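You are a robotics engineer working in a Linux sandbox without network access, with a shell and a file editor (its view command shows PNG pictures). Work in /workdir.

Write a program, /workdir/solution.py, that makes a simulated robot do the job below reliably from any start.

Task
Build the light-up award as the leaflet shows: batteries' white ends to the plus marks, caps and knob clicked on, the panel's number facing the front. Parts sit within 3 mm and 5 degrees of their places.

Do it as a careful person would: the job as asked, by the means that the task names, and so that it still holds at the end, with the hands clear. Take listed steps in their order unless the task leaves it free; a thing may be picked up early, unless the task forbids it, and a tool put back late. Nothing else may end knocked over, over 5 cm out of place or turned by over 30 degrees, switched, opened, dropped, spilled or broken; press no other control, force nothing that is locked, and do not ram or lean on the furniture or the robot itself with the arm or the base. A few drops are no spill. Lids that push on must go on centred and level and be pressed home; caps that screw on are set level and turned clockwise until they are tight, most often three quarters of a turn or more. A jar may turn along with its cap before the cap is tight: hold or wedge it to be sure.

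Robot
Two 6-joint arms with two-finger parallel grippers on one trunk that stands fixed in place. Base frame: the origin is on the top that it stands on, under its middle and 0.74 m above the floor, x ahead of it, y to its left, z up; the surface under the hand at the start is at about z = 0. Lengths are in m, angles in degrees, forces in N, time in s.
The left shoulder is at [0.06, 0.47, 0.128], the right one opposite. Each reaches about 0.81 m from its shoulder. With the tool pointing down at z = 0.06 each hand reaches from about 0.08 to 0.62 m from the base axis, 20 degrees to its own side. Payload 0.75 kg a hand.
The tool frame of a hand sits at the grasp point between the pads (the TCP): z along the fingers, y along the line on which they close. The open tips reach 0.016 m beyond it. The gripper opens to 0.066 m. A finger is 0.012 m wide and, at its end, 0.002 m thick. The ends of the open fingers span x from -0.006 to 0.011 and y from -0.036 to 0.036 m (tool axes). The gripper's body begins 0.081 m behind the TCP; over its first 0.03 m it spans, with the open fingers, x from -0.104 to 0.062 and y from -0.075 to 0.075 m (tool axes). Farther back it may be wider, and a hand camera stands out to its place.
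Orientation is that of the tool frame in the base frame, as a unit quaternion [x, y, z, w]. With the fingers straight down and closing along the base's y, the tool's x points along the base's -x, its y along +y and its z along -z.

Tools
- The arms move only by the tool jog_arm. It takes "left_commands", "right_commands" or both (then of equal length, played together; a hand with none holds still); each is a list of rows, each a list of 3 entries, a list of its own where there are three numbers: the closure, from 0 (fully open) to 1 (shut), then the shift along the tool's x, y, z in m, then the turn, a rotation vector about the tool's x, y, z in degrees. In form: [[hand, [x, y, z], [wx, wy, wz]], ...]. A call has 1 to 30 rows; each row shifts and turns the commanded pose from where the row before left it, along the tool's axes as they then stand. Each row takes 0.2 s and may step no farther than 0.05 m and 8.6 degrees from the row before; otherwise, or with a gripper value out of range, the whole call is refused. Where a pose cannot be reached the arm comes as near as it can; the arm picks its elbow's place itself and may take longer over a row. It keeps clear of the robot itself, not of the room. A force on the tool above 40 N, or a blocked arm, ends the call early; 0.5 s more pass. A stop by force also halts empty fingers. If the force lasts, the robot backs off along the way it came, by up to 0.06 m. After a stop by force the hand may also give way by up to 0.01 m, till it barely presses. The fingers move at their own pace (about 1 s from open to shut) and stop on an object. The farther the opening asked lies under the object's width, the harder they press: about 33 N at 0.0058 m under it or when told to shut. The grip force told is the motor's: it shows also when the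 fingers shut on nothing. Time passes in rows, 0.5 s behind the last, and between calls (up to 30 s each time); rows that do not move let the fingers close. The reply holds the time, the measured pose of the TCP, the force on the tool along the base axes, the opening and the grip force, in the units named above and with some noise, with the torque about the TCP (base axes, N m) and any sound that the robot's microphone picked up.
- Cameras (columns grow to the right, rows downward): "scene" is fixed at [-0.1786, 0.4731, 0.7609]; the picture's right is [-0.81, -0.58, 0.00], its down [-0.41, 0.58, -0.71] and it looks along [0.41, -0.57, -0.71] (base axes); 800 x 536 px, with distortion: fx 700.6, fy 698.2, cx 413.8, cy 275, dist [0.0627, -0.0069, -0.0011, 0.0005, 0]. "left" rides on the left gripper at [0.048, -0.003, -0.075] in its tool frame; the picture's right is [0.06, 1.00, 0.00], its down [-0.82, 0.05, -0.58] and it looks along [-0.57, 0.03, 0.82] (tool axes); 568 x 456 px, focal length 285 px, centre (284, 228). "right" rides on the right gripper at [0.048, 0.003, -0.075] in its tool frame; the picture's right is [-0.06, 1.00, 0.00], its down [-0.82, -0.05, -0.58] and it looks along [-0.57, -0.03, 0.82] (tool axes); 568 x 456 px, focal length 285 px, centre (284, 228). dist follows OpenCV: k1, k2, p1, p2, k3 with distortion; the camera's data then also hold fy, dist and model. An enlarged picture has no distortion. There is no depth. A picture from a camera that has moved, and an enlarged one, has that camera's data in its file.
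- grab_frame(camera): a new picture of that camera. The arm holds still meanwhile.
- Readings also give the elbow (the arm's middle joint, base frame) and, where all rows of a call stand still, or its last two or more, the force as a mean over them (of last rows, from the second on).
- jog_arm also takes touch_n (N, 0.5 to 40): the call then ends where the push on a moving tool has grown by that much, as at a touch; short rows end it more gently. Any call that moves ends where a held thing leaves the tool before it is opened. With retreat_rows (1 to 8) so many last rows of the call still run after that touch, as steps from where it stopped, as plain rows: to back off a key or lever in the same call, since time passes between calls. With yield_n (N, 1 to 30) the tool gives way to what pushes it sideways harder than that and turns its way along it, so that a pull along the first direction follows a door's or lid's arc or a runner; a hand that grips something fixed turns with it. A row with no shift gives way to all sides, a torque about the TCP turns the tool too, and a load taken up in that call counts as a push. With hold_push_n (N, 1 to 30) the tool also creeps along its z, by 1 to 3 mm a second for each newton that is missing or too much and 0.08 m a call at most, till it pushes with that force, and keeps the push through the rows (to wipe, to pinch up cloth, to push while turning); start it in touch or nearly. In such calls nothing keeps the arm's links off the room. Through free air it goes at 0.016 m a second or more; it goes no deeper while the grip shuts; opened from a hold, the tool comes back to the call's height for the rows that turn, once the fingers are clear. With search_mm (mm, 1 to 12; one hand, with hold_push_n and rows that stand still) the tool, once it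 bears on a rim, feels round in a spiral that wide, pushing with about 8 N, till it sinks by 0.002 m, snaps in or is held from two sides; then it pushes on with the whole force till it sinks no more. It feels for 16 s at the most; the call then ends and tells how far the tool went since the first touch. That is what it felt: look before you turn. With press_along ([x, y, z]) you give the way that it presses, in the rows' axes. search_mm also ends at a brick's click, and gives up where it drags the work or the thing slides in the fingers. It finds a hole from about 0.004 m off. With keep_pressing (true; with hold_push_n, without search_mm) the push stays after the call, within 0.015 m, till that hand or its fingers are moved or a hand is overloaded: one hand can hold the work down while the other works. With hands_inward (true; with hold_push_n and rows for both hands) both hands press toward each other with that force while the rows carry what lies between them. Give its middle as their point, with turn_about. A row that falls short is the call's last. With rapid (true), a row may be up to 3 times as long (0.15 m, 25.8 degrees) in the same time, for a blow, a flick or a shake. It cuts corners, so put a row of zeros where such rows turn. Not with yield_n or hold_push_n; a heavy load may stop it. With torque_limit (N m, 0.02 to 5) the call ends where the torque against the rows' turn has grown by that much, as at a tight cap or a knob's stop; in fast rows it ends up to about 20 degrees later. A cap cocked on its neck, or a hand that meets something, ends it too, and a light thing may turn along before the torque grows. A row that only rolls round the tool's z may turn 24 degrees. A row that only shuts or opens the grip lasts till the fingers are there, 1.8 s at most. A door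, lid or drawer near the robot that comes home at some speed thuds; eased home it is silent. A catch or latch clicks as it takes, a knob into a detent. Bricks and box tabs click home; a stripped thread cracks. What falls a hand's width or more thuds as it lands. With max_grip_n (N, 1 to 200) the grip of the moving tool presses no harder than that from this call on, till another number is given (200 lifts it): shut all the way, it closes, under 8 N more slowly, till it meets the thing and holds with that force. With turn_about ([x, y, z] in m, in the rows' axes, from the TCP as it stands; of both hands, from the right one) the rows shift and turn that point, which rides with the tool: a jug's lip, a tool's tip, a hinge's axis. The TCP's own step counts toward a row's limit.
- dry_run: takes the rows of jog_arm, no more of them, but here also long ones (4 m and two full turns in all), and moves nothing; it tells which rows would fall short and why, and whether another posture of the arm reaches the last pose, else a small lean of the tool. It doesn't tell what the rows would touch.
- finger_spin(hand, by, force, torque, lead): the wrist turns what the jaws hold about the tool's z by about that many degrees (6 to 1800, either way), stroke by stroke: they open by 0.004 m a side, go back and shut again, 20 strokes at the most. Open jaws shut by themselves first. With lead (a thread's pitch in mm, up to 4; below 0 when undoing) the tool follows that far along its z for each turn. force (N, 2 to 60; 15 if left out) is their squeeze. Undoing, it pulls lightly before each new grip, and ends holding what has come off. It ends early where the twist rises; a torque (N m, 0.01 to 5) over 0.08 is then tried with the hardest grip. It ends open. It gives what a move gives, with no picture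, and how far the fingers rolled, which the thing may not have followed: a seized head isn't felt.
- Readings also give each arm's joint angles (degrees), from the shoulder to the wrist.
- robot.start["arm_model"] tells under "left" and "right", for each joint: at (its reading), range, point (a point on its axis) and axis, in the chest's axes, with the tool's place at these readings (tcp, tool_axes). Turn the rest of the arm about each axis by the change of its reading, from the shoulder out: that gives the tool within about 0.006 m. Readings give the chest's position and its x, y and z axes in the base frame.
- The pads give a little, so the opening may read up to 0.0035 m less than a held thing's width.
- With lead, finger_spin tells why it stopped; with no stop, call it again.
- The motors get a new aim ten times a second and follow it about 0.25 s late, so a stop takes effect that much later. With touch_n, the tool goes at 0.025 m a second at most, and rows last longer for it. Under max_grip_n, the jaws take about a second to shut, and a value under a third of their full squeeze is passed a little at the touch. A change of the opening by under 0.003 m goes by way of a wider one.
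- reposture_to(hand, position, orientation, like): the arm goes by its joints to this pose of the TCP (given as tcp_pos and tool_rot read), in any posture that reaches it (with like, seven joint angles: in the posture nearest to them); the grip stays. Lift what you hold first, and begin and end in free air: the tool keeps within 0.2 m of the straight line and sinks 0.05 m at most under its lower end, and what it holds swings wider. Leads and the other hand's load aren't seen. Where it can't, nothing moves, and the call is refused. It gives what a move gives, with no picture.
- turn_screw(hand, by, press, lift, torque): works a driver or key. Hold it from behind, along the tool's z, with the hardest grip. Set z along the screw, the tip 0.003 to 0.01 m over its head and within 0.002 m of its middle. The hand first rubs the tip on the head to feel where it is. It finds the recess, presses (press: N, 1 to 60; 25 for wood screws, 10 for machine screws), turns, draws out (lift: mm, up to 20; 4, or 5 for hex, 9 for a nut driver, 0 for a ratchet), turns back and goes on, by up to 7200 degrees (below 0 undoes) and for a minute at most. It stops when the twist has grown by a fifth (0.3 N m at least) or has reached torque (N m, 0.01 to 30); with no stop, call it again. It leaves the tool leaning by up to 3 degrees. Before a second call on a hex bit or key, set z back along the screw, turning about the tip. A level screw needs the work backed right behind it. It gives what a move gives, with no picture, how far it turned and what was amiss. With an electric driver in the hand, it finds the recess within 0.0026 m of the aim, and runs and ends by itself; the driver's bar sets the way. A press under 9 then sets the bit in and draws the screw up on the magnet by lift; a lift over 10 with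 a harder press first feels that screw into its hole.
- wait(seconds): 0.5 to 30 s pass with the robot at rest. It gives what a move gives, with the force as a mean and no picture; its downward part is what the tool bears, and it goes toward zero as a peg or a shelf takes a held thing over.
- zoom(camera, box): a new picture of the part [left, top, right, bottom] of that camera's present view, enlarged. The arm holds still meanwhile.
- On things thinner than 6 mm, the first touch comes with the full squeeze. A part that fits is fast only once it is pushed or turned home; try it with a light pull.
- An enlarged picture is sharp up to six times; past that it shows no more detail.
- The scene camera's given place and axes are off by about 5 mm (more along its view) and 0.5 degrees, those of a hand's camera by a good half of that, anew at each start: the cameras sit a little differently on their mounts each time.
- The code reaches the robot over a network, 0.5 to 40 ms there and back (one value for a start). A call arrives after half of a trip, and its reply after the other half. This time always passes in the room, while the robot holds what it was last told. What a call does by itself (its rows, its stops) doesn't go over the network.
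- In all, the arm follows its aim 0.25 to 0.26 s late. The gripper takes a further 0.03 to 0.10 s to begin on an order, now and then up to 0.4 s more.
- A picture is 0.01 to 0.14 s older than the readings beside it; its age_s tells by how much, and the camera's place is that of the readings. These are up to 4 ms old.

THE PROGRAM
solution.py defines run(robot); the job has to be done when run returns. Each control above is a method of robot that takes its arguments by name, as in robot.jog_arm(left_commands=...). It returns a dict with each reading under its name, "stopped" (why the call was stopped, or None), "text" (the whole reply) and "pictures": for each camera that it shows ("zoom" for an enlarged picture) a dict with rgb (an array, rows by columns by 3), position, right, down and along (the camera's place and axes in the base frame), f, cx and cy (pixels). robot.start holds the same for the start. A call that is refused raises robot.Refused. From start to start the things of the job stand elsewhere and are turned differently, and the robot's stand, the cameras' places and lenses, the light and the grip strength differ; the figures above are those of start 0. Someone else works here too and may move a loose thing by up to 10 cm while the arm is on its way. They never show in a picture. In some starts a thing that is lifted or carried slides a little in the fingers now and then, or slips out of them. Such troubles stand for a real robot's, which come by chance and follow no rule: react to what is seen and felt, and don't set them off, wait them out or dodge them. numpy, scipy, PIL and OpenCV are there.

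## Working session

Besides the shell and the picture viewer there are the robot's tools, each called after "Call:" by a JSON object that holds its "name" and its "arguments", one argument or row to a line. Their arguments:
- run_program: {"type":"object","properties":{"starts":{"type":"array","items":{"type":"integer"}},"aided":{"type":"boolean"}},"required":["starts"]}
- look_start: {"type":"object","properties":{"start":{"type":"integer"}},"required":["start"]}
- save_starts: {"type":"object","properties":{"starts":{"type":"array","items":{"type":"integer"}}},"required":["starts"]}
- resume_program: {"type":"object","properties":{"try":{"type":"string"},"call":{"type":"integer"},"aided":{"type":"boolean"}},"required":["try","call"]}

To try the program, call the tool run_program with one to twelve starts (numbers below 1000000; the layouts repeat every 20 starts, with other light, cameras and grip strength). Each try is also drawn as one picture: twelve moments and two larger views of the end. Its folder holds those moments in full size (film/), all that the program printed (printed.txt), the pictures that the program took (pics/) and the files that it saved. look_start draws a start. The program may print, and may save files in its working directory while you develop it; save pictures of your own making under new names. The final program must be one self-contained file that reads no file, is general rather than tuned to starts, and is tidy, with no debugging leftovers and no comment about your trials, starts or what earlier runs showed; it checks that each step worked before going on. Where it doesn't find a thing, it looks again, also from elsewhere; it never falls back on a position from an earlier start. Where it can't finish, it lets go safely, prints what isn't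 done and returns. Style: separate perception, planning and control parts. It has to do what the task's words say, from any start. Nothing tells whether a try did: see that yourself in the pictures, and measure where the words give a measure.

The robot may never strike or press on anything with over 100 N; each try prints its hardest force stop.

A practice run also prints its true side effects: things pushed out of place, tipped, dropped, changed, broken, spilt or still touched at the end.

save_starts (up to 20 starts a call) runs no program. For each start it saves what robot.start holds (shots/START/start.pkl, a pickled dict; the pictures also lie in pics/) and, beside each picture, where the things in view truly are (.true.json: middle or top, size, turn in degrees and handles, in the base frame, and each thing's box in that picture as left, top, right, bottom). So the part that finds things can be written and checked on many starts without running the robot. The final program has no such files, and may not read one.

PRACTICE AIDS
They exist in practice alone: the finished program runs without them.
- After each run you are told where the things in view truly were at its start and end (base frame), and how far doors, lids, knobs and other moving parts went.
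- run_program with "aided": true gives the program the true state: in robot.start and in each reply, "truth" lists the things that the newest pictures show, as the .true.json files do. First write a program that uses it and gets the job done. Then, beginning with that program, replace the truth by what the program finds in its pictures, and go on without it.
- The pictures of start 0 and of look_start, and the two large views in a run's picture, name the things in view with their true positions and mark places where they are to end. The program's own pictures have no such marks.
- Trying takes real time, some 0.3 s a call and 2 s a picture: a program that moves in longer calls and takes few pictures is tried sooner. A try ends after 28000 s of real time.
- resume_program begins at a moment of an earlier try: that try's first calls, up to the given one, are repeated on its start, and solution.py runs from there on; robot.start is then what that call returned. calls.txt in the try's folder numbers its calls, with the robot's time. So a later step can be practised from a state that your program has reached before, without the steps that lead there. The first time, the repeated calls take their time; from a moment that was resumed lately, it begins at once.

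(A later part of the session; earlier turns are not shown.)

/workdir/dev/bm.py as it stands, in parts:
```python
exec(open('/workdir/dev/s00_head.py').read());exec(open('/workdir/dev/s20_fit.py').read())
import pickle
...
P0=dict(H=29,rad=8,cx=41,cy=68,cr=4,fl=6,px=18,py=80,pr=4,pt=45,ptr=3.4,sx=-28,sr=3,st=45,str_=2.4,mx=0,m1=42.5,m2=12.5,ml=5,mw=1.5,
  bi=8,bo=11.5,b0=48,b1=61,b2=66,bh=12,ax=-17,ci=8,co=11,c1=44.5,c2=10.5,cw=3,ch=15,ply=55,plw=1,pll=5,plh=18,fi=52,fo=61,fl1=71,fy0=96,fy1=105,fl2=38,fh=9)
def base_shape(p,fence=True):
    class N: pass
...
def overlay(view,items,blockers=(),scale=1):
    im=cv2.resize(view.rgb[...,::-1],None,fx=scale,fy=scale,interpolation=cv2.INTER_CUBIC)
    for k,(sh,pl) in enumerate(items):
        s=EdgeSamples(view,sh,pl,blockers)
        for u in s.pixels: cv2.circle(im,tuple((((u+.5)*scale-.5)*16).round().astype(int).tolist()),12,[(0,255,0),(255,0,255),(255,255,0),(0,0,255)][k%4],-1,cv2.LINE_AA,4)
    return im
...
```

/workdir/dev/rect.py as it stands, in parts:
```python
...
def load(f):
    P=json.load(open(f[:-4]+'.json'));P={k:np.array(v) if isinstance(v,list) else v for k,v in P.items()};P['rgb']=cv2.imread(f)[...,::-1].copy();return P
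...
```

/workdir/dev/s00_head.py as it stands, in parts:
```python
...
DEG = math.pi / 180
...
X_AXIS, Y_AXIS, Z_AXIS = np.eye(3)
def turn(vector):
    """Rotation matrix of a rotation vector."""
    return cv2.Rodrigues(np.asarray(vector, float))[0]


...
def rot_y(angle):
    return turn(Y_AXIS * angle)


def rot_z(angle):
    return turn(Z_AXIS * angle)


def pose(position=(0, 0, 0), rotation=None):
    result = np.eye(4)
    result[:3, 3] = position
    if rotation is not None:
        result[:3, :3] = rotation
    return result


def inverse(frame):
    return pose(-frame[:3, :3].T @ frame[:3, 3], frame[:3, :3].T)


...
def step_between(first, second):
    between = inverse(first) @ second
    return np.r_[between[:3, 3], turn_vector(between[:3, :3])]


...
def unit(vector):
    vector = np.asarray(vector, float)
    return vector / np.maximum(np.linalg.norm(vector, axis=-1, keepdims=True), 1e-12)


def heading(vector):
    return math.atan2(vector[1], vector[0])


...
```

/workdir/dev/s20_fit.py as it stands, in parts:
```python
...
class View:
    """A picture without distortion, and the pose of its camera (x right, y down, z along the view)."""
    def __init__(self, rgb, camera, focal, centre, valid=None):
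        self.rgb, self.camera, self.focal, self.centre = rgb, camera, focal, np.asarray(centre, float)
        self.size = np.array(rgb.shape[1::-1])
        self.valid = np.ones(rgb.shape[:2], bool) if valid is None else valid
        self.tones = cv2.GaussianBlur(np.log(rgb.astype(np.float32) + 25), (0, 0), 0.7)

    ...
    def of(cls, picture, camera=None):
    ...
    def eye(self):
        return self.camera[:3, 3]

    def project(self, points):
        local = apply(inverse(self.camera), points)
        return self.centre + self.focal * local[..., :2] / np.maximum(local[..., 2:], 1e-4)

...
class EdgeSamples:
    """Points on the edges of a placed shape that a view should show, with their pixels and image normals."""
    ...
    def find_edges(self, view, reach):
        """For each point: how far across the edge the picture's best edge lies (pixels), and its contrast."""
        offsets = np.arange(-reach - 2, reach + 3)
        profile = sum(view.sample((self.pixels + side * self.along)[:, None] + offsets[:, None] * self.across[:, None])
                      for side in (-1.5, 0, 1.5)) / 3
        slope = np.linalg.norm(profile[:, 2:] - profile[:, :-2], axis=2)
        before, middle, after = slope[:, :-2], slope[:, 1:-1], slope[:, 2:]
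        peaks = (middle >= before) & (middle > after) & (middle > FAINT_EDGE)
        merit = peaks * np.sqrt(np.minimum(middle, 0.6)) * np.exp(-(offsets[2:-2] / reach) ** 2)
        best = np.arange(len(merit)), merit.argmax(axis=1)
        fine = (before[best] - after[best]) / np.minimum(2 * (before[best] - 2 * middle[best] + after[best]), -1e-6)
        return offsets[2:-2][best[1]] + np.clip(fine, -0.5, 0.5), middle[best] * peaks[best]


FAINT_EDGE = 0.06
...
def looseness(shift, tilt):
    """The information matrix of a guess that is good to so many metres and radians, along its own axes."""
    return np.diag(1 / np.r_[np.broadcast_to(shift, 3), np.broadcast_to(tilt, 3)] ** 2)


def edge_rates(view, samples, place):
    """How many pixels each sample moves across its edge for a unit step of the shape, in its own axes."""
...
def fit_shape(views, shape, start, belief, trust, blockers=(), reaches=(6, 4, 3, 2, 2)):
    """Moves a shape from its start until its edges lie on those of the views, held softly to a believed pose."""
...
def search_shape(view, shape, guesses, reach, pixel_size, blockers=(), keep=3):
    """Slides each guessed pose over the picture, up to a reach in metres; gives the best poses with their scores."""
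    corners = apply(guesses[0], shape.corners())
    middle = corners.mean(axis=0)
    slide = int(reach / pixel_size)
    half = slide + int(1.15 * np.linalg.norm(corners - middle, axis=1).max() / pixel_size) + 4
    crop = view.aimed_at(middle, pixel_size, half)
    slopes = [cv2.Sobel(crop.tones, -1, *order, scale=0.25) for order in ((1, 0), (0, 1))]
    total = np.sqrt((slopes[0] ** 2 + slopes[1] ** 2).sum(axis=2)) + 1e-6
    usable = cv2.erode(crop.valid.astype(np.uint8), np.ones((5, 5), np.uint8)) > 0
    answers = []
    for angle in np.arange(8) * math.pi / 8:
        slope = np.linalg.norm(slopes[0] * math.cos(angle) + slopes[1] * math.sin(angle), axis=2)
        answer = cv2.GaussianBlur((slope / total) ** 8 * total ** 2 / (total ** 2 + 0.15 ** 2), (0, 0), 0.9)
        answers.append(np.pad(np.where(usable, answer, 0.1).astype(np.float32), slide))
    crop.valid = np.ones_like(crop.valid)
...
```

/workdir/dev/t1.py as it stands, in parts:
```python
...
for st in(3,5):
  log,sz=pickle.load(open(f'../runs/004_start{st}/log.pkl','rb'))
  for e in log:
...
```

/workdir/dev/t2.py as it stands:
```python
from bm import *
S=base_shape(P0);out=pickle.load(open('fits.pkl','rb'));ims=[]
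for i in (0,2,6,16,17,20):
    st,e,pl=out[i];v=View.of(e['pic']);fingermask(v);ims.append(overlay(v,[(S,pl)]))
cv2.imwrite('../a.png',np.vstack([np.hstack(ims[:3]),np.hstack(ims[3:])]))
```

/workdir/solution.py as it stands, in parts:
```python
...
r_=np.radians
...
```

```bash
cd /workdir/dev; cat > ba.py <<'E'
from bm import *
from scipy.spatial import cKDTree
def bundle(make,P,obs,fixed=(),iters=(4,3,2,2,2),prior=1.0):
    """obs: list of [views,place,blockers]"""
    P=dict(P);keys=[k for k in P if k not in fixed]
    for reach in iters:
        S=make(P);D=[]
        for k in keys:
            Q=dict(P);Q[k]+=1e-4;E=make(Q).edges
            if len(E)!=len(S.edges): Q[k]-=2e-4;D.append(-(make(Q).edges[:,:3]-S.edges[:,:3])/1e-4)
            else: D.append((E[:,:3]-S.edges[:,:3])/1e-4)
        D=np.array(D);tree=cKDTree(S.edges[:,:3]);H=np.eye(len(keys))/prior**2;g=np.zeros(len(keys));res=[]
        for o in obs:
            o[1]=fit_shape(o[0],S,o[1],o[1],looseness(.03,.1),o[2],reaches=(reach,reach)).place
            A=[];m=[];w=[]
            for v in o[0]:
                s=EdgeSamples(v,S,o[1],o[2])
                if not len(s.points): continue
                mi,c=s.find_edges(v,reach);J=edge_rates(v,s,o[1]);idx=tree.query(s.points)[1]
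                A.append(np.c_[J,np.einsum('nj,knj->nk',J[:,:3],D[:,idx])]);m.append(mi);w.append(s.weights*np.minimum(c/.18,1)/(1+(mi/(.4*reach))**2)**2);res.append(mi[c>0])
            A=np.vstack(A);m=np.concatenate(m);w=np.concatenate(w);N=A.T@(A*w[:,None]);b=A.T@(m*w);N[:6,:6]+=looseness(.03,.1)
            K=np.linalg.solve(N[:6,:6],N[:6,6:]);H+=N[6:,6:]-N[6:,:6]@K;g+=b[6:]-K.T@b[:6]
        d=np.linalg.solve(H,g)
        for k,x in zip(keys,d): P[k]+=x
        print('median res',np.median(np.abs(np.concatenate(res))),'max step',np.abs(d).max())
    sd=np.sqrt(np.diag(np.linalg.inv(H)))
    print(' '.join('%s=%.2f(%.2f)'%(k,P[k],s) for k,s in zip(keys,sd)))
    return P
if __name__=='__main__':
    from rect import load
    out=pickle.load(open('fits.pkl','rb'));obs=[];S=base_shape(P0)
    for st,e,pl in out:
        if e['h']=='right' and e['tag'] in(0,2,3,4,6,8) or e['h']=='left' and e['tag']==2:
            vs=[View.of(e['pic']),View.of(e['zoom'])];obs.append([vs,pl,()])
    for f,B in(('002_start13/pics/011_zoom',[.307,.1,.015]),('004_start3/pics/003_zoom',[.257,0,.015]),('004_start5/pics/003_zoom',[.257,0,.015])):
        v=View.of(load('../runs/'+f+'.png'));B=pose(B);r=search_shape(v,S,[B],.02,.0007)[0]
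        ft=fit_shape([v],S,r[1],B,looseness(.01,.01),reaches=(10,8,6,4,3));print(r[0],ft.support,(ft.place[:3,3]-B[:3,3])*1e3);obs.append([[v],ft.place,()])
    P=bundle(base_shape,P0,obs,iters=(6,5,4,3,2,2,2))
    pickle.dump(P,open('P.pkl','wb'))
    cv2.imwrite('../a.png',overlay(obs[-3][0][0],[(base_shape(P),obs[-3][1])],scale=2)[40:1076,200:1420])
E
time python3 ba.py
```

```text
0.5632092356681824 0.6427936733834504 [ 0.92 -1.74 -3.77]
0.5784139037132263 0.6837355247156017 [11.13 -5.74 10.49]
0.6191847324371338 0.6896753113134073 [-1.83  0.07 -2.77]
median res 0.7520277202129364 max step 1.1983295542296688
median res 0.3878543972969055 max step 0.718828414480302
median res 0.3055779039859772 max step 0.566405236880845
median res 0.26149091124534607 max step 0.3962510684152148
median res 0.23060904443264008 max step 0.3229555701333079
median res 0.22428259253501892 max step 0.19026508402770057
median res 0.22158721089363098 max step 0.12015700012021284
H=27.51(0.13) rad=8.09(0.08) cx=41.13(0.01) cy=68.10(0.02) cr=4.32(0.11) fl=5.94(0.13) px=17.97(0.02) py=81.06(0.02) pr=3.84(0.02) pt=43.67(0.14) ptr=3.10(0.02) sx=-28.07(0.04) sr=2.99(0.03) st=44.73(0.17) str_=2.14(0.04) mx=0.09(0.01) m1=42.56(0.02) m2=12.52(0.02) ml=5.21(0.02) mw=1.40(0.01) bi=8.06(0.02) bo=11.67(0.02) b0=48.29(0.05) b1=61.02(0.03) b2=66.90(0.04) bh=12.38(0.13) ax=-17.95(0.01) ci=7.94(0.02) co=10.55(0.02) c1=44.56(0.02) c2=10.46(0.02) cw=2.93(0.02) ch=16.57(0.15) ply=55.03(0.02) plw=1.03(0.02) pll=4.86(0.02) plh=20.21(0.14) fi=52.42(0.03) fo=61.96(0.02) fl1=71.14(0.06) fy0=96.54(0.04) fy1=105.93(0.03) fl2=38.06(0.05) fh=9.09(0.14)
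real	0m16.213s
user	0m21.779s
sys	0m0.269s
```

View /workdir/a.png

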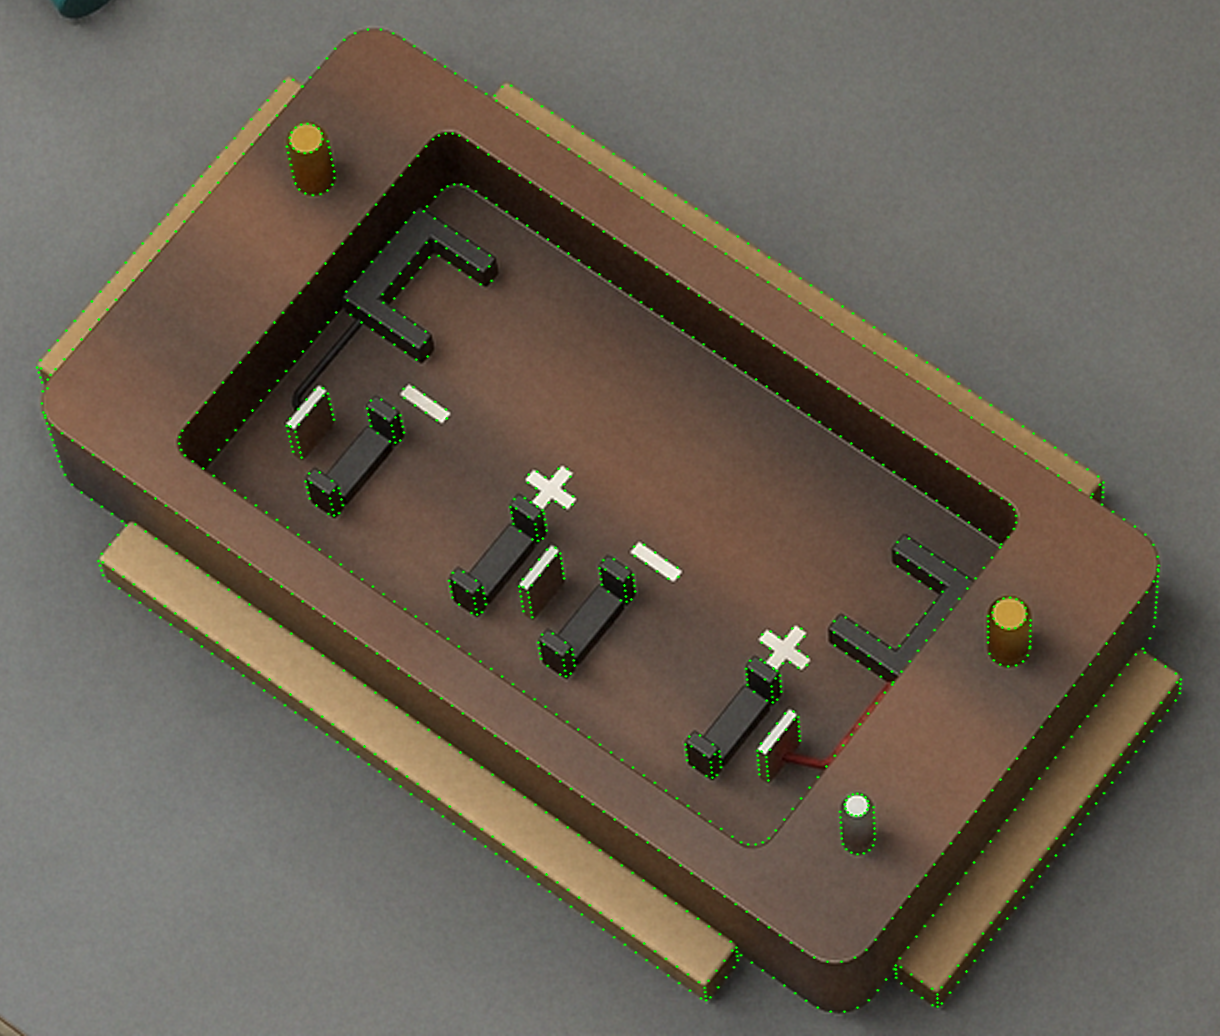

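```bash
cd /workdir/dev; python3 - <<'E'
import re
s=open('s20_fit.py').read()
s=s.replace("self.tones = cv2.GaussianBlur(np.log(rgb.astype(np.float32) + 25), (0, 0), 0.7)","self.tones = cv2.GaussianBlur(rgb.astype(np.float32) + 25, (0, 0), 0.7)")
s=s.replace("""        before, middle, after = slope[:, :-2], slope[:, 1:-1], slope[:, 2:]
        peaks = (middle >= before) & (middle > after) & (middle > FAINT_EDGE)
        merit = peaks * np.sqrt(np.minimum(middle, 0.6)) * np.exp(-(offsets[2:-2] / reach) ** 2)
""","""        before, middle, after = slope[:, :-2], slope[:, 1:-1], slope[:, 2:]
        contrast = middle / profile[:, 2:-2].mean(axis=2)
        peaks = (middle >= before) & (middle > after) & (contrast > FAINT_EDGE)
        merit = peaks * np.sqrt(np.minimum(contrast, 0.6)) * np.exp(-(offsets[2:-2] / reach) ** 2)
""")
s=s.replace("np.clip(fine, -0.5, 0.5), middle[best] * peaks[best]","np.clip(fine, -0.5, 0.5), contrast[best] * peaks[best]")
s=s.replace("cv2.Sobel(crop.tones, -1","cv2.Sobel(np.log(crop.tones), -1")
open('s20_fit.py','w').write(s)
E
cat > s05_kin.py <<'E'


class Kinematics:
    """One arm's joints: waist, shoulder, elbow, forearm roll, wrist pitch, wrist roll (signed as the right arm's)."""

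    UPPER_ARM = np.array([0.0595, 0.0, 0.3])
    FOREARM = 0.3
    WRIST = 0.1997
    LOWEST = np.array([-170, -100, 14, -170, -100, -170]) * DEG
    HIGHEST = np.array([170, 66, 170, 170, 122, 170]) * DEG

    def __init__(self, side, start):
        self.signs = np.array([-1, 1, 1, -1, 1, -1]) if side == 'left' else np.ones(6)
        self.shoulder = np.array(start['arm_model'][side]['point'][1]) + np.round(start['chest position'], 3)

    def from_reading(self, angles):
        return np.delete(angles, 2) * DEG * self.signs

    def chain(self, joints):
        """Where each joint is, where its axis points, and the tool's pose."""
        waist = rot_z(joints[0])
        upper = waist @ rot_y(joints[1])
        fore = upper @ rot_y(joints[2])
        rolled = fore @ rot_z(joints[3])
        tool = rolled @ rot_y(joints[4]) @ rot_z(joints[5])
        elbow = self.shoulder + upper @ self.UPPER_ARM
        wrist = elbow + fore[:, 2] * self.FOREARM
        points = np.array([self.shoulder, self.shoulder, elbow, wrist, wrist, wrist])
        axes = np.array([Z_AXIS, waist[:, 1], waist[:, 1], fore[:, 2], rolled[:, 1], tool[:, 2]])
        return points, axes, pose(wrist + tool[:, 2] * self.WRIST, tool)

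    def tool(self, joints):
        return self.chain(joints)[2]

    def rates(self, joints):
        """The tool's step, in its own axes, for a unit turn of each joint."""
        points, axes, tool = self.chain(joints)
        return np.vstack([(np.cross(axes, tool[:3, 3] - points) @ tool[:3, :3]).T, (axes @ tool[:3, :3]).T])

    def solve(self, tool):
        """The elbow-up joints for a tool pose, or None where the arm is too short; limits are not looked at."""
        wrist = tool[:3, 3] - tool[:3, 2] * self.WRIST - self.shoulder
        upper, crank = np.linalg.norm(self.UPPER_ARM), math.atan2(self.UPPER_ARM[0], self.UPPER_ARM[2])
        cosine = (wrist @ wrist - upper ** 2 - self.FOREARM ** 2) / (2 * upper * self.FOREARM)
        if abs(cosine) > 1:
            return None
        bend = math.acos(cosine)
        lean = (math.atan2(math.hypot(*wrist[:2]), wrist[2])
                - math.atan2(self.FOREARM * math.sin(bend), upper + self.FOREARM * cosine))
        hand = (rot_z(heading(wrist)) @ rot_y(lean + bend)).T @ tool[:3, :3]
        return np.array([heading(wrist), lean - crank, bend + crank, heading(hand[:, 2]),
                         math.acos(np.clip(hand[2, 2], -1, 1)), math.atan2(hand[2, 1], -hand[2, 0])])

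    def leeway(self, joints):
        """How far the joint nearest to a limit is from it; below zero where the pose is out of reach."""
        if joints is None:
            return -1.0
        straight_wrist, straight_elbow = joints[4] - 20 * DEG, joints[2] - 26 * DEG
        return min((joints - self.LOWEST).min(), (self.HIGHEST - joints).min(), straight_wrist, straight_elbow)
E
cat > probe2.py <<'E'
import pickle
class A:
    def __init__(s,robot,h):
        s.r=robot;s.h=h;s.k=Kinematics(h,robot.start);s.last=robot.start;s.q=s.read();s.g=0;s.log=[];s.hist=[]
    def read(s):
        r=s.last;q=s.k.from_reading(r[s.h+'_joint angles']);T=pose(r[s.h+'_tcp_pos'],Rotation.from_quat(r[s.h+'_tool_rot']).as_matrix())
        J=s.k.rates(q);W=looseness(.00007,.05*DEG)
        return q+np.linalg.solve(J.T@W@J+np.eye(6)/(.04*DEG)**2,J.T@W@step_between(s.k.tool(q),T))
    def goq(s,q,g=None,step=0.04,ang=8,tail=2,n=1,**k):
        if g is not None: s.g=g
        while True:
            Ts=[s.k.tool(s.q+(q-s.q)*i/n) for i in range(n+1)];st=[step_between(a,b) for a,b in zip(Ts,Ts[1:])]
            if all(np.linalg.norm(x[:3])<step and np.linalg.norm(x[3:])<ang*DEG for x in st): break
            n+=1
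        rows=[[s.g,x[:3].tolist(),(x[3:]/DEG).tolist()] for x in st]+[[s.g,[0,0,0],[0,0,0]]]*tail
        q0=s.read();c0=s.q
        for i in range(0,len(rows),30):
            s.last=s.r.jog_arm(**{s.h+'_commands':rows[i:i+30]},**k)
            if s.last['stopped'] or any('reach' in x for x in s.last): print('STOP',s.last['stopped'],[(x,y) for x,y in s.last.items() if 'reach' in x])
        s.q=q.copy();s.hist.append((c0,q0,s.q,s.read(),n));return s.last
    def go(s,T,**k):
        q=s.k.solve(T)
        if s.k.leeway(q)<0: return None
        return s.goq(q,**k)
    def rec(s,tag,box=None,full=True):
        e=dict(tag=tag,h=s.h,qc=s.q.copy(),q=s.read(),nh=len(s.hist),read={k:v for k,v in s.last.items() if k not in('pictures','text')})
        if full: e['pic']=s.r.grab_frame(camera=s.h)['pictures'][s.h]
        if box is not None: e['zoom']=s.r.zoom(camera=s.h,box=box)['pictures']['zoom']
        s.log.append(e);return e
def boxof(P,X,m=1.3):
    u=View.of(P).project(X);c=(u.min(0)+u.max(0))/2;h=(u.max(0)-u.min(0))/2*m;H,W=P['rgb'].shape[:2]
    return [int(max(0,c[0]-h[0])),int(max(0,c[1]-h[1])),int(min(W,c[0]+h[0])),int(min(H,c[1]+h[1]))]
def corners(c,sz): return np.array([[c[0]+a*sz[0]/2,c[1]+b*sz[1]/2,c[2]+d*sz[2]/2] for a in(-1,1) for b in(-1,1) for d in(-1,1)])
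D=rot_y(np.pi)
E
cat > p2.py <<'E'
def run(robot):
    B=np.array([0.257,0,0.04]);S=robot.start['pictures']['scene']
    L,R=A(robot,'left'),A(robot,'right');rng=np.random.default_rng(1)
    L.go(pose([0.33,0.42,0.26],D));R.go(pose([0.33,-0.42,0.26],D))
    sz=[robot.zoom(camera='scene',box=boxof(S,corners(B,[.11,.2,.05]),1.1))['pictures']['zoom']]
    for a,sg in((R,-1),(L,1)):
        k=0;a.go(pose([0.28,sg*0.1,0.24],D))
        while k<26:
            yaw=rng.uniform(-70,70)
            Rm=turn(np.r_[rng.uniform(-30,30,2)*DEG*(k%2),0])@rot_z(yaw*DEG)@D
            cam=Rm@[0.048,0,-0.075];look=Rm@unit([-.2,rng.uniform(-.3,.3),1])
            T=pose(B-look*rng.uniform(.19,.28)-cam,Rm)
            if T[2,3]<.12 or a.go(T) is None: continue
            a.rec(k);k+=1
        a.go(pose([0.28,sg*0.03,0.17],D),tail=3);a.rec('s')
        for j in range(6):
            for d in(1.5,1,-1,-1,-1,-1,1,1.5):
                q=a.q.copy();q[j]+=d*DEG*[.6,1.2,1,1,1,1][j];a.goq(q,n=2,tail=3)
                a.rec('j%d'%j,full=j in(0,3,4,5) or d!=-1)
        a.go(pose([0.28,sg*0.1,0.24],D));a.go(pose([0.33,sg*0.42,0.26],D))
    pickle.dump((L.log+R.log,sz,L.hist,R.hist),open('log.pkl','wb'))
E
cat s00_head.py s05_kin.py s20_fit.py probe2.py p2.py > ../solution.py
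```

```text
(no output)
```

Call:
{"name": "run_program", "arguments": {
  "starts": [0,2,7]
}}

```text
start 0: the program ran to its end; ended at 297 s after 293 calls; force stops 0; side effects: none; picture: runs/005_start0/film.png
truly, at the start (base frame, m): led bar middle [0.349, -0.019, 0.023], turned -111.0 degrees; slotted cover middle [0.308, -0.314, 0.033], turned 93.0 degrees; engraved panel middle [0.392, 0.25, 0.082], turned -90.0 degrees; teal battery middle [0.351, 0.218, 0.022], turned -109.0 degrees; teal battery middle [0.253, 0.266, 0.022], turned 111.0 degrees; dome cap middle [0.199, -0.165, 0.022], turned 152.0 degrees; dome cap middle [0.192, -0.24, 0.022], turned -90.0 degrees; dimmer knob middle [0.206, -0.292, 0.023], turned -56.0 degrees; light base middle [0.257, 0.0, 0.038], turned -90.0 degrees; light kit board middle [0.277, 0.0, 0.019], turned -90.0 degrees; light-up award leaflet middle [0.569, -0.022, 0.133], turned -92.0 degrees
truly, at the end (base frame, m): led bar middle [0.349, -0.019, 0.023], turned -111.0 degrees; slotted cover middle [0.308, -0.314, 0.033], turned 93.0 degrees; engraved panel middle [0.392, 0.25, 0.082], turned -90.0 degrees; teal battery middle [0.351, 0.218, 0.022], turned -109.0 degrees; teal battery middle [0.253, 0.266, 0.022], turned 111.0 degrees; dome cap middle [0.199, -0.165, 0.022], turned 152.0 degrees; dome cap middle [0.192, -0.24, 0.022], turned -90.0 degrees; dimmer knob middle [0.206, -0.292, 0.023], turned -56.0 degrees

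start 2: the program ran to its end; ended at 297 s after 293 calls; force stops 0; side effects: none; picture: runs/005_start2/film.png
truly, at the start (base frame, m): led bar middle [0.298, 0.159, 0.023], turned -42.0 degrees; slotted cover middle [0.329, -0.319, 0.033], turned -147.0 degrees; engraved panel middle [0.392, 0.25, 0.082], turned -90.0 degrees; teal battery middle [0.405, 0.126, 0.022], turned 28.0 degrees; teal battery middle [0.145, -0.113, 0.022], turned 164.0 degrees; dome cap middle [0.192, -0.18, 0.022], turned -90.0 degrees; dome cap middle [0.191, -0.256, 0.022], turned 91.0 degrees; dimmer knob middle [0.192, -0.31, 0.023], turned -90.0 degrees; light base middle [0.257, 0.0, 0.038], turned -90.0 degrees; light kit board middle [0.277, 0.0, 0.019], turned -90.0 degrees; light-up award leaflet middle [0.558, 0.019, 0.133], turned -91.0 degrees
truly, at the end (base frame, m): led bar middle [0.298, 0.159, 0.023], turned -42.0 degrees; slotted cover middle [0.329, -0.319, 0.033], turned -147.0 degrees; engraved panel middle [0.392, 0.25, 0.082], turned -90.0 degrees; teal battery middle [0.405, 0.126, 0.022], turned 28.0 degrees; teal battery middle [0.145, -0.113, 0.022], turned 164.0 degrees; dome cap middle [0.192, -0.18, 0.022], turned -90.0 degrees; dome cap middle [0.191, -0.256, 0.022], turned 91.0 degrees; dimmer knob middle [0.192, -0.31, 0.023], turned -90.0 degrees

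start 7: the program ran to its end; ended at 299 s after 293 calls; force stops 0; side effects: none; picture: runs/005_start7/film.png
truly, at the start (base frame, m): led bar middle [0.343, 0.172, 0.023], turned -96.0 degrees; slotted cover middle [0.31, -0.226, 0.034], turned 89.0 degrees; engraved panel middle [0.392, 0.25, 0.082], turned -90.0 degrees; teal battery middle [0.227, 0.291, 0.022], turned 49.0 degrees; teal battery middle [0.426, 0.131, 0.022], turned -132.0 degrees; dome cap middle [0.193, -0.207, 0.022], turned 104.0 degrees; dome cap middle [0.192, -0.24, 0.022], turned -90.0 degrees; dimmer knob middle [0.192, -0.31, 0.023], turned -90.0 degrees; light base middle [0.257, 0.0, 0.038], turned -90.0 degrees; light kit board middle [0.277, 0.0, 0.019], turned -90.0 degrees; light-up award leaflet middle [0.577, 0.018, 0.133], turned -92.0 degrees
truly, at the end (base frame, m): led bar middle [0.343, 0.172, 0.023], turned -96.0 degrees; slotted cover middle [0.31, -0.226, 0.034], turned 89.0 degrees; engraved panel middle [0.392, 0.25, 0.082], turned -90.0 degrees; teal battery middle [0.227, 0.291, 0.022], turned 49.0 degrees; teal battery middle [0.426, 0.131, 0.022], turned -132.0 degrees; dome cap middle [0.193, -0.207, 0.022], turned 104.0 degrees; dome cap middle [0.192, -0.24, 0.022], turned -90.0 degrees; dimmer knob middle [0.192, -0.31, 0.023], turned -90.0 degrees
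```

```bash
cd /workdir; cat runs/005*/printed.txt
```

```text
(no output)
```

```bash
cd /workdir/dev; cat >> bm.py <<'E'
exec(open('/workdir/dev/s05_kin.py').read())
P1=dict(H=28,rad=8,cx=41,cy=68,cr=4,fl=6,px=18,py=81,pr=4,pt=44,ptr=3.1,sx=-28,sr=3,st=45,str_=2.1,mx=0,m1=42.5,m2=12.5,ml=5,mw=1.4,
  bi=8,bo=11.7,b0=48.3,b1=61,b2=67,bh=12.5,ax=-18,ci=8,co=10.5,c1=44.5,c2=10.5,cw=3,ch=17,ply=55,plw=1,pll=5,plh=20.5,fi=52.5,fo=62,fl1=71.1,fy0=96.5,fy1=106,fl2=38,fh=9)
def fingermask(v):
    m=(cv2.GaussianBlur(v.rgb,(0,0),1).max(2)<75).astype(np.uint8);m[:155]=0;m=cv2.morphologyEx(m,cv2.MORPH_OPEN,np.ones((5,5)))
    n,l,st,_=cv2.connectedComponentsWithStats(m);o=np.zeros_like(m)
    for i in range(1,n):
        if st[i,4]>2500 and st[i,1]+st[i,3]>=m.shape[0]-1: o[l==i]=1
    v.valid=cv2.dilate(o,np.ones((7,7)))==0
E
cat > t3.py <<'E'
from bm import *
import sys
S=base_shape(P1);B=pose([.257,0,.015]);out={}
for st in(0,2,7):
  log,sz,LH,RH=pickle.load(open(f'../runs/005_start{st}/log.pkl','rb'));res=[]
  for e in log:
    if 'pic' in e:
        v=View.of(e['pic']);fingermask(v)
        ray=unit(B[:3,3]-v.eye)
        gs=[pose(B[:3,3]+ray*d,turn(ray*a*DEG)) for a in(0,-3,3,-6,6) for d in(0,-.008,.008)]
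        rs=search_shape(v,S,gs,0.035,0.001,keep=2)
        f=max([fit_shape([v],S,r[1],B,looseness(.03,.1),reaches=(8,6,4,3,2,2,2)) for r in rs],key=lambda f:f.support)
        e['cam']=B@inverse(f.place)@v.camera;e['camread']=v.camera;e['sup']=f.support;e['n']=f.count;e['info']=f.information;e['place']=f.place;del e['pic']
    res.append(e)
  out[st]=(res,LH,RH);print(st,np.round([e['sup'] for e in res if 'sup' in e],2).min(),np.median([e['sup'] for e in res if 'sup' in e]))
pickle.dump(out,open('fits2.pkl','wb'))
E
python3 t3.py; cat > t4.py <<'E'
from bm import *
out=pickle.load(open('fits2.pkl','rb'));start=pickle.load(open('../shots/0/start.pkl','rb'))
res,LH,RH=out[0]
for h in('right',):
    K=Kinematics(h,start);E=[e for e in res if e['h']==h]
    for e in E:
        s='%s %s %s'%(e['tag'],(e['qc']/DEG).round(1),(e['q']-e['qc'])/DEG)
        if 'cam' in e:
            T=K.tool(e['q']);M=inverse(T)@e['camread'];
            if e['tag']==0: print(M);M0=M
            qt=K.solve(e['cam']@inverse(M0));s+=' true-read %s %.2f'%((qt-e['q'])/DEG,e['sup'])
        print(s)
E
python3 t4.py
```

```text
0 0.88 0.9399492914154599
2 0.84 0.9044052463977952
7 0.85 0.9113378761311247
[[-0.06 -0.82 -0.57  0.05]
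 [ 1.   -0.05 -0.04  0.  ]
 [ 0.   -0.57  0.82 -0.07]
 [ 0.    0.    0.    1.  ]]
0 [63.7 21.  71.9 -0.  87.1 62. ] [-0.15 -0.67 -0.39 -0.09  0.14 -0.31] true-read [-0.71  0.03 -0.03  1.28  1.55  0.06] 0.93
1 [63.7  9.9 95.8  4.6 54.3 72.4] [-0.    1.1  -0.24 -0.43  0.28 -0.14] true-read [-0.58  0.2  -0.58  0.99  2.29  0.58] 0.92
2 [63.3 28.9 58.7 -0.  92.5 27.8] [ 0.1  -0.82  0.79  0.   -0.47  0.06] true-read [-0.88  0.43 -0.79  1.42  2.36 -0.03] 0.92
3 [ 81.5  31.9  45.8 -13.   97.5  47.8] [-0.12 -0.67  0.79 -0.19 -0.3  -0.08] true-read [-0.46  0.09 -0.05  1.06  1.8   0.29] 0.96
4 [65.2 23.8 61.8 -0.  94.5 62.9] [ 0.2   1.53 -0.53 -0.3   0.21 -0.23] true-read [-0.34  0.13 -0.32  0.87  1.83  0.41] 0.96
5 [59.  12.6 77.2 16.  75.1 37.2] [ 0.14  1.02  0.15 -0.32  0.01  0.08] true-read [-1.13 -0.12  0.12  1.73  1.79 -0.48] 0.93
6 [63.5 27.8 62.4 -0.  89.8 37.8] [-0.   -0.79  0.76 -0.11 -0.41 -0.12] true-read [-0.67  0.28 -0.56  1.17  2.14  0.18] 0.93
7 [ 48.3  14.   87.7  31.   78.5 100.5] [-0.12  1.14 -0.05  0.07  0.16 -0.75] true-read [-0.68  0.78 -1.84  0.89  2.81  0.85] 0.94
8 [68.3 24.9 55.9 -0.  99.1 99.9] [-0.   -0.92  0.98 -0.13 -0.44  0.15] true-read [-0.54  0.8  -1.39  1.18  2.42  0.23] 0.93
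9 [ 50.7  29.6  52.8  26.9 104.4 122.5] [ 0.12 -0.49  0.22 -0.08 -0.03 -0.26] true-read [-0.69  1.38 -2.67  1.32  2.97  0.77] 0.95
10 [ 65.7  35.2  47.2  -0.   97.6 126.9] [-0.29 -1.02  1.16  0.09 -0.68 -0.42] true-read [-0.48  1.59 -2.82  0.97  3.26  0.35] 0.95
11 [ 78.4  10.8  93.  -18.3  70.8 105.8] [-0.08  1.12 -0.08 -0.29  0.06  0.49] true-read [-0.39  0.58 -0.75  1.04  2.38  0.54] 0.94
12 [ 68.3  23.3  61.   -0.   95.7 102.3] [ 0.15 -0.95  0.9  -0.45 -0.32  0.05] true-read [-0.58  0.78 -1.32  1.21  2.4   0.24] 0.93
13 [ 73.   36.6  43.1  -7.  105.9 123.4] [-0.2  -0.88  1.11 -0.03 -0.82 -0.32] true-read [-0.79  1.47 -2.55  1.38  3.02 -0.11] 0.94
14 [ 68.1  38.5  39.2  -0.  102.3  56. ] [ 0.25 -0.41  0.12 -0.43  0.28  0.19] true-read [-0.45  0.05 -0.13  0.91  1.76  0.17] 0.97
15 [ 48.6  42.9  33.4  27.1 117.2  84.4] [ 0.03 -1.01  1.54 -0.41 -0.66 -0.61] true-read [-0.49  2.41 -5.    1.59  4.18  1.59] 0.92
16 [64.6 29.8 53.5 -0.  96.7 28.3] [-0.14  1.5  -0.36 -0.1   0.17  0.18] true-read [-0.85  0.6  -1.04  1.36  2.51 -0.04] 0.92
17 [ 74.8  34.5  46.7 -16.9  94.6 132. ] [-0.06 -0.69  0.63 -0.08 -0.1   0.02] true-read [-0.6   1.79 -2.88  1.17  3.26 -0.12] 0.96
18 [66.5 33.7 52.5 -0.  93.8 26.6] [ 0.24  0.03  0.02 -0.22 -0.18  0.1 ] true-read [-0.8   0.   -0.03  1.26  1.77 -0.05] 0.93
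19 [ 71.1  35.7  50.2 -13.6  95.6   4.9] [-0.21 -0.84  0.87  0.11 -0.54  0.31] true-read [-0.89 -0.51  0.93  1.33  1.   -0.11] 0.94
20 [66.6 25.8 59.7 -0.  94.5 82. ] [ 0.08  1.58 -0.34 -0.17  0.12 -0.3 ] true-read [-0.48  0.62 -1.11  1.02  2.36  0.37] 0.96
21 [ 73.3  24.9  70.9 -17.8  82.8  40.6] [-0.13  1.81 -0.86 -0.17  0.58  0.34] true-read [-0.23 -0.2   0.5   0.6   1.42  0.7 ] 0.90
22 [67.6 20.5 67.3 -0.  92.2 95.1] [ 0.2   1.27  0.67 -0.47 -0.46 -0.53] true-read [-0.45  0.56 -0.95  1.04  2.17  0.41] 0.91
23 [66.5 19.1 79.5 -4.7 71.  24.7] [ 0.18  1.56 -0.49  0.08  0.42  0.1 ] true-read [-0.94  0.02 -0.05  1.46  1.84 -0.18] 0.90
24 [ 66.7  29.9  47.   -0.  103.1  58. ] [-0.06 -0.25 -0.01 -0.19 -0.1  -0.18] true-read [-0.23  0.33 -0.64  0.7   2.07  0.43] 0.95
25 [ 70.1  15.6  81.7 -10.3  72.8  39.7] [-0.13  1.54 -0.48  0.02  0.41  0.18] true-read [-0.3  -0.07  0.06  0.71  1.82  0.68] 0.89
s [63.4 27.7 61.7 -0.  90.7 63.4] [ 0.3  -0.69  0.54 -0.27 -0.3  -0.31] true-read [-0.47  0.17 -0.38  0.93  1.84  0.33] 0.95
j0 [64.3 27.7 61.7 -0.  90.7 63.4] [-0.21 -0.34  0.   -0.17  0.08 -0.13] true-read [-0.57  0.16 -0.29  1.11  1.79  0.16] 0.93
j0 [64.9 27.7 61.7 -0.  90.7 63.4] [-0.12 -0.3  -0.02 -0.19 -0.06  0.02] true-read [-0.63  0.11 -0.21  1.17  1.76  0.13] 0.92
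j0 [64.3 27.7 61.7 -0.  90.7 63.4] [ 0.16 -0.33  0.06 -0.12 -0.15 -0.01] true-read [-0.61  0.26 -0.46  1.15  1.91  0.19] 0.91
j0 [63.7 27.7 61.7 -0.  90.7 63.4] [ 0.2  -0.29  0.31 -0.09 -0.31 -0.01] true-read [-0.53  0.17 -0.38  1.05  1.88  0.18] 0.93
j0 [63.1 27.7 61.7 -0.  90.7 63.4] [ 0.23 -0.29  0.33 -0.1  -0.3  -0.  ] true-read [-0.45  0.17 -0.41  0.94  1.89  0.32] 0.95
j0 [62.5 27.7 61.7 -0.  90.7 63.4] [ 0.13 -0.3   0.33 -0.11 -0.29 -0.05] true-read [-0.4   0.23 -0.52  0.89  1.97  0.41] 0.95
j0 [63.1 27.7 61.7 -0.  90.7 63.4] [-0.31 -0.27  0.27 -0.1  -0.27 -0.04] true-read [-0.4   0.26 -0.56  0.9   2.03  0.37] 0.94
j0 [64.  27.7 61.7 -0.  90.7 63.4] [-0.22 -0.28  0.27 -0.1  -0.27 -0.05] true-read [-0.53  0.2  -0.4   1.02  1.88  0.25] 0.93
j1 [64.  29.5 61.7 -0.  90.7 63.4] [-0.12 -0.91  0.27 -0.11 -0.3  -0.01] true-read [-0.49  0.16 -0.37  0.94  1.87  0.32] 0.95
j1 [64.  30.7 61.7 -0.  90.7 63.4] [-0.08 -0.82  0.26 -0.07 -0.26  0.  ] true-read [-0.53  0.18 -0.42  0.99  1.87  0.3 ] 0.94
j1 [64.  29.5 61.7 -0.  90.7 63.4] [-0.11  0.35  0.27 -0.18  0.   -0.05]
j1 [64.  28.3 61.7 -0.  90.7 63.4] [-0.1   1.53  0.25 -0.11  0.01 -0.05]
j1 [64.  27.1 61.7 -0.  90.7 63.4] [-0.12  1.67  0.2  -0.09  0.02 -0.01]
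j1 [64.  25.9 61.7 -0.  90.7 63.4] [-0.08  1.56  0.14 -0.13 -0.1   0.  ]
j1 [64.  27.1 61.7 -0.  90.7 63.4] [-0.07  0.31  0.2  -0.04 -0.21  0.01] true-read [-0.56  0.15 -0.33  1.08  1.82  0.21] 0.94
j1 [64.  28.9 61.7 -0.  90.7 63.4] [-0.07 -0.61  0.17 -0.02 -0.14  0.01] true-read [-0.53  0.2  -0.41  1.01  1.87  0.25] 0.95
j2 [64.  28.9 63.2 -0.  90.7 63.4] [-0.04 -0.56 -0.09 -0.08 -0.31  0.02] true-read [-0.58  0.22 -0.42  1.08  1.9   0.19] 0.94
j2 [64.  28.9 64.2 -0.  90.7 63.4] [-0.01 -0.53  0.31 -0.1  -0.41 -0.01] true-read [-0.58  0.25 -0.5   1.07  1.99  0.24] 0.94
j2 [64.  28.9 63.2 -0.  90.7 63.4] [ 0.01 -0.49  0.87 -0.04 -0.27 -0.01]
j2 [64.  28.9 62.2 -0.  90.7 63.4] [-0.04 -0.46  0.63 -0.01 -0.21  0.02]
j2 [64.  28.9 61.2 -0.  90.7 63.4] [-0.05 -0.45  0.75  0.01 -0.2   0.01]
j2 [64.  28.9 60.2 -0.  90.7 63.4] [-0.02 -0.46  0.64 -0.02 -0.19  0.03]
j2 [64.  28.9 61.2 -0.  90.7 63.4] [-0.04 -0.41  0.04 -0.13 -0.2   0.02] true-read [-0.48  0.18 -0.38  1.01  1.88  0.28] 0.94
j2 [64.  28.9 62.7 -0.  90.7 63.4] [-0.   -0.41  0.05  0.02 -0.24 -0.01] true-read [-0.55  0.25 -0.5   1.03  1.95  0.28] 0.94
j3 [64.  28.9 62.7  1.5 90.7 63.4] [-0.03 -0.39  0.06 -0.27 -0.25  0.02] true-read [-0.6   0.27 -0.52  1.09  1.99  0.18] 0.94
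j3 [64.  28.9 62.7  2.5 90.7 63.4] [-0.01 -0.38  0.13 -0.09 -0.28  0.02] true-read [-0.65  0.34 -0.65  1.17  2.1   0.16] 0.91
j3 [64.  28.9 62.7  1.5 90.7 63.4] [-0.   -0.34  0.08  0.11 -0.04 -0.01] true-read [-0.61  0.33 -0.64  1.11  2.1   0.24] 0.93
j3 [64.  28.9 62.7  0.5 90.7 63.4] [-0.02 -0.33  0.13 -0.09 -0.23 -0.02] true-read [-0.61  0.25 -0.52  1.16  1.97  0.22] 0.93
j3 [64.  28.9 62.7 -0.5 90.7 63.4] [-0.01 -0.33  0.14  0.2  -0.23  0.03] true-read [-0.55  0.15 -0.31  1.07  1.81  0.23] 0.94
j3 [64.  28.9 62.7 -1.5 90.7 63.4] [-0.02 -0.27  0.1   0.11 -0.21  0.03] true-read [-0.47  0.12 -0.28  0.97  1.82  0.34] 0.94
j3 [64.  28.9 62.7 -0.5 90.7 63.4] [-0.02 -0.29  0.16 -0.39 -0.17  0.03] true-read [-0.57  0.17 -0.36  1.09  1.77  0.19] 0.95
j3 [64.  28.9 62.7  1.  90.7 63.4] [-0.04 -0.25  0.14 -0.22 -0.2   0.02] true-read [-0.57  0.22 -0.47  1.07  1.9   0.22] 0.94
j4 [64.  28.9 62.7  1.  92.2 63.4] [-0.04 -0.24  0.12 -0.19 -0.54 -0.03] true-read [-0.55  0.2  -0.41  1.08  1.87  0.29] 0.93
j4 [64.  28.9 62.7  1.  93.2 63.4] [-0.06 -0.24  0.15 -0.13 -0.82 -0.03] true-read [-0.57  0.28 -0.56  1.08  2.    0.23] 0.93
j4 [64.  28.9 62.7  1.  92.2 63.4] [-0.04 -0.23  0.16 -0.12 -0.4  -0.02] true-read [-0.57  0.28 -0.54  1.06  1.99  0.25] 0.93
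j4 [64.  28.9 62.7  1.  91.2 63.4] [-0.05 -0.22  0.14 -0.15  0.23 -0.03] true-read [-0.55  0.12 -0.27  1.07  1.75  0.26] 0.93
j4 [64.  28.9 62.7  1.  90.2 63.4] [-0.02 -0.14  0.02 -0.14  0.19 -0.02] true-read [-0.62  0.26 -0.51  1.11  2.01  0.24] 0.93
j4 [64.  28.9 62.7  1.  89.2 63.4] [-0.02 -0.15  0.05 -0.09  0.21  0.02] true-read [-0.57  0.23 -0.5   1.    2.    0.26] 0.94
j4 [64.  28.9 62.7  1.  90.2 63.4] [-0.01 -0.13  0.05 -0.11 -0.63  0.02] true-read [-0.62  0.3  -0.61  1.11  2.06  0.21] 0.94
j4 [64.  28.9 62.7  1.  91.7 63.4] [-0.03 -0.15  0.05 -0.12 -0.38 -0.02] true-read [-0.59  0.22 -0.42  1.14  1.84  0.25] 0.93
j5 [64.  28.9 62.7  1.  91.7 64.9] [-0.06 -0.15  0.07 -0.03 -0.27 -0.2 ] true-read [-0.57  0.26 -0.48  1.08  1.88  0.19] 0.93
j5 [64.  28.9 62.7  1.  91.7 65.9] [-0.07 -0.15  0.12 -0.03 -0.31 -0.51] true-read [-0.57  0.26 -0.49  1.09  1.88  0.21] 0.94
j5 [64.  28.9 62.7  1.  91.7 64.9] [-0.07 -0.15  0.12 -0.04 -0.32  0.17] true-read [-0.55  0.32 -0.58  1.07  1.96  0.23] 0.93
j5 [64.  28.9 62.7  1.  91.7 63.9] [-0.04 -0.06  0.14 -0.03 -0.33  0.11] true-read [-0.62  0.22 -0.49  1.12  1.94  0.18] 0.93
j5 [64.  28.9 62.7  1.  91.7 62.9] [-0.05 -0.05  0.13 -0.01 -0.32  0.19] true-read [-0.59  0.19 -0.44  1.06  1.9   0.22] 0.93
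j5 [64.  28.9 62.7  1.  91.7 61.9] [-0.06 -0.04  0.13 -0.02 -0.32  0.08] true-read [-0.58  0.16 -0.39  1.04  1.87  0.22] 0.92
j5 [64.  28.9 62.7  1.  91.7 62.9] [-0.05 -0.04  0.1  -0.04 -0.31 -0.33] true-read [-0.59  0.14 -0.36  1.06  1.83  0.21] 0.93
j5 [64.  28.9 62.7  1.  91.7 64.4] [-0.05 -0.04  0.11 -0.03 -0.35 -0.39] true-read [-0.62  0.2  -0.45  1.11  1.93  0.13] 0.93
```

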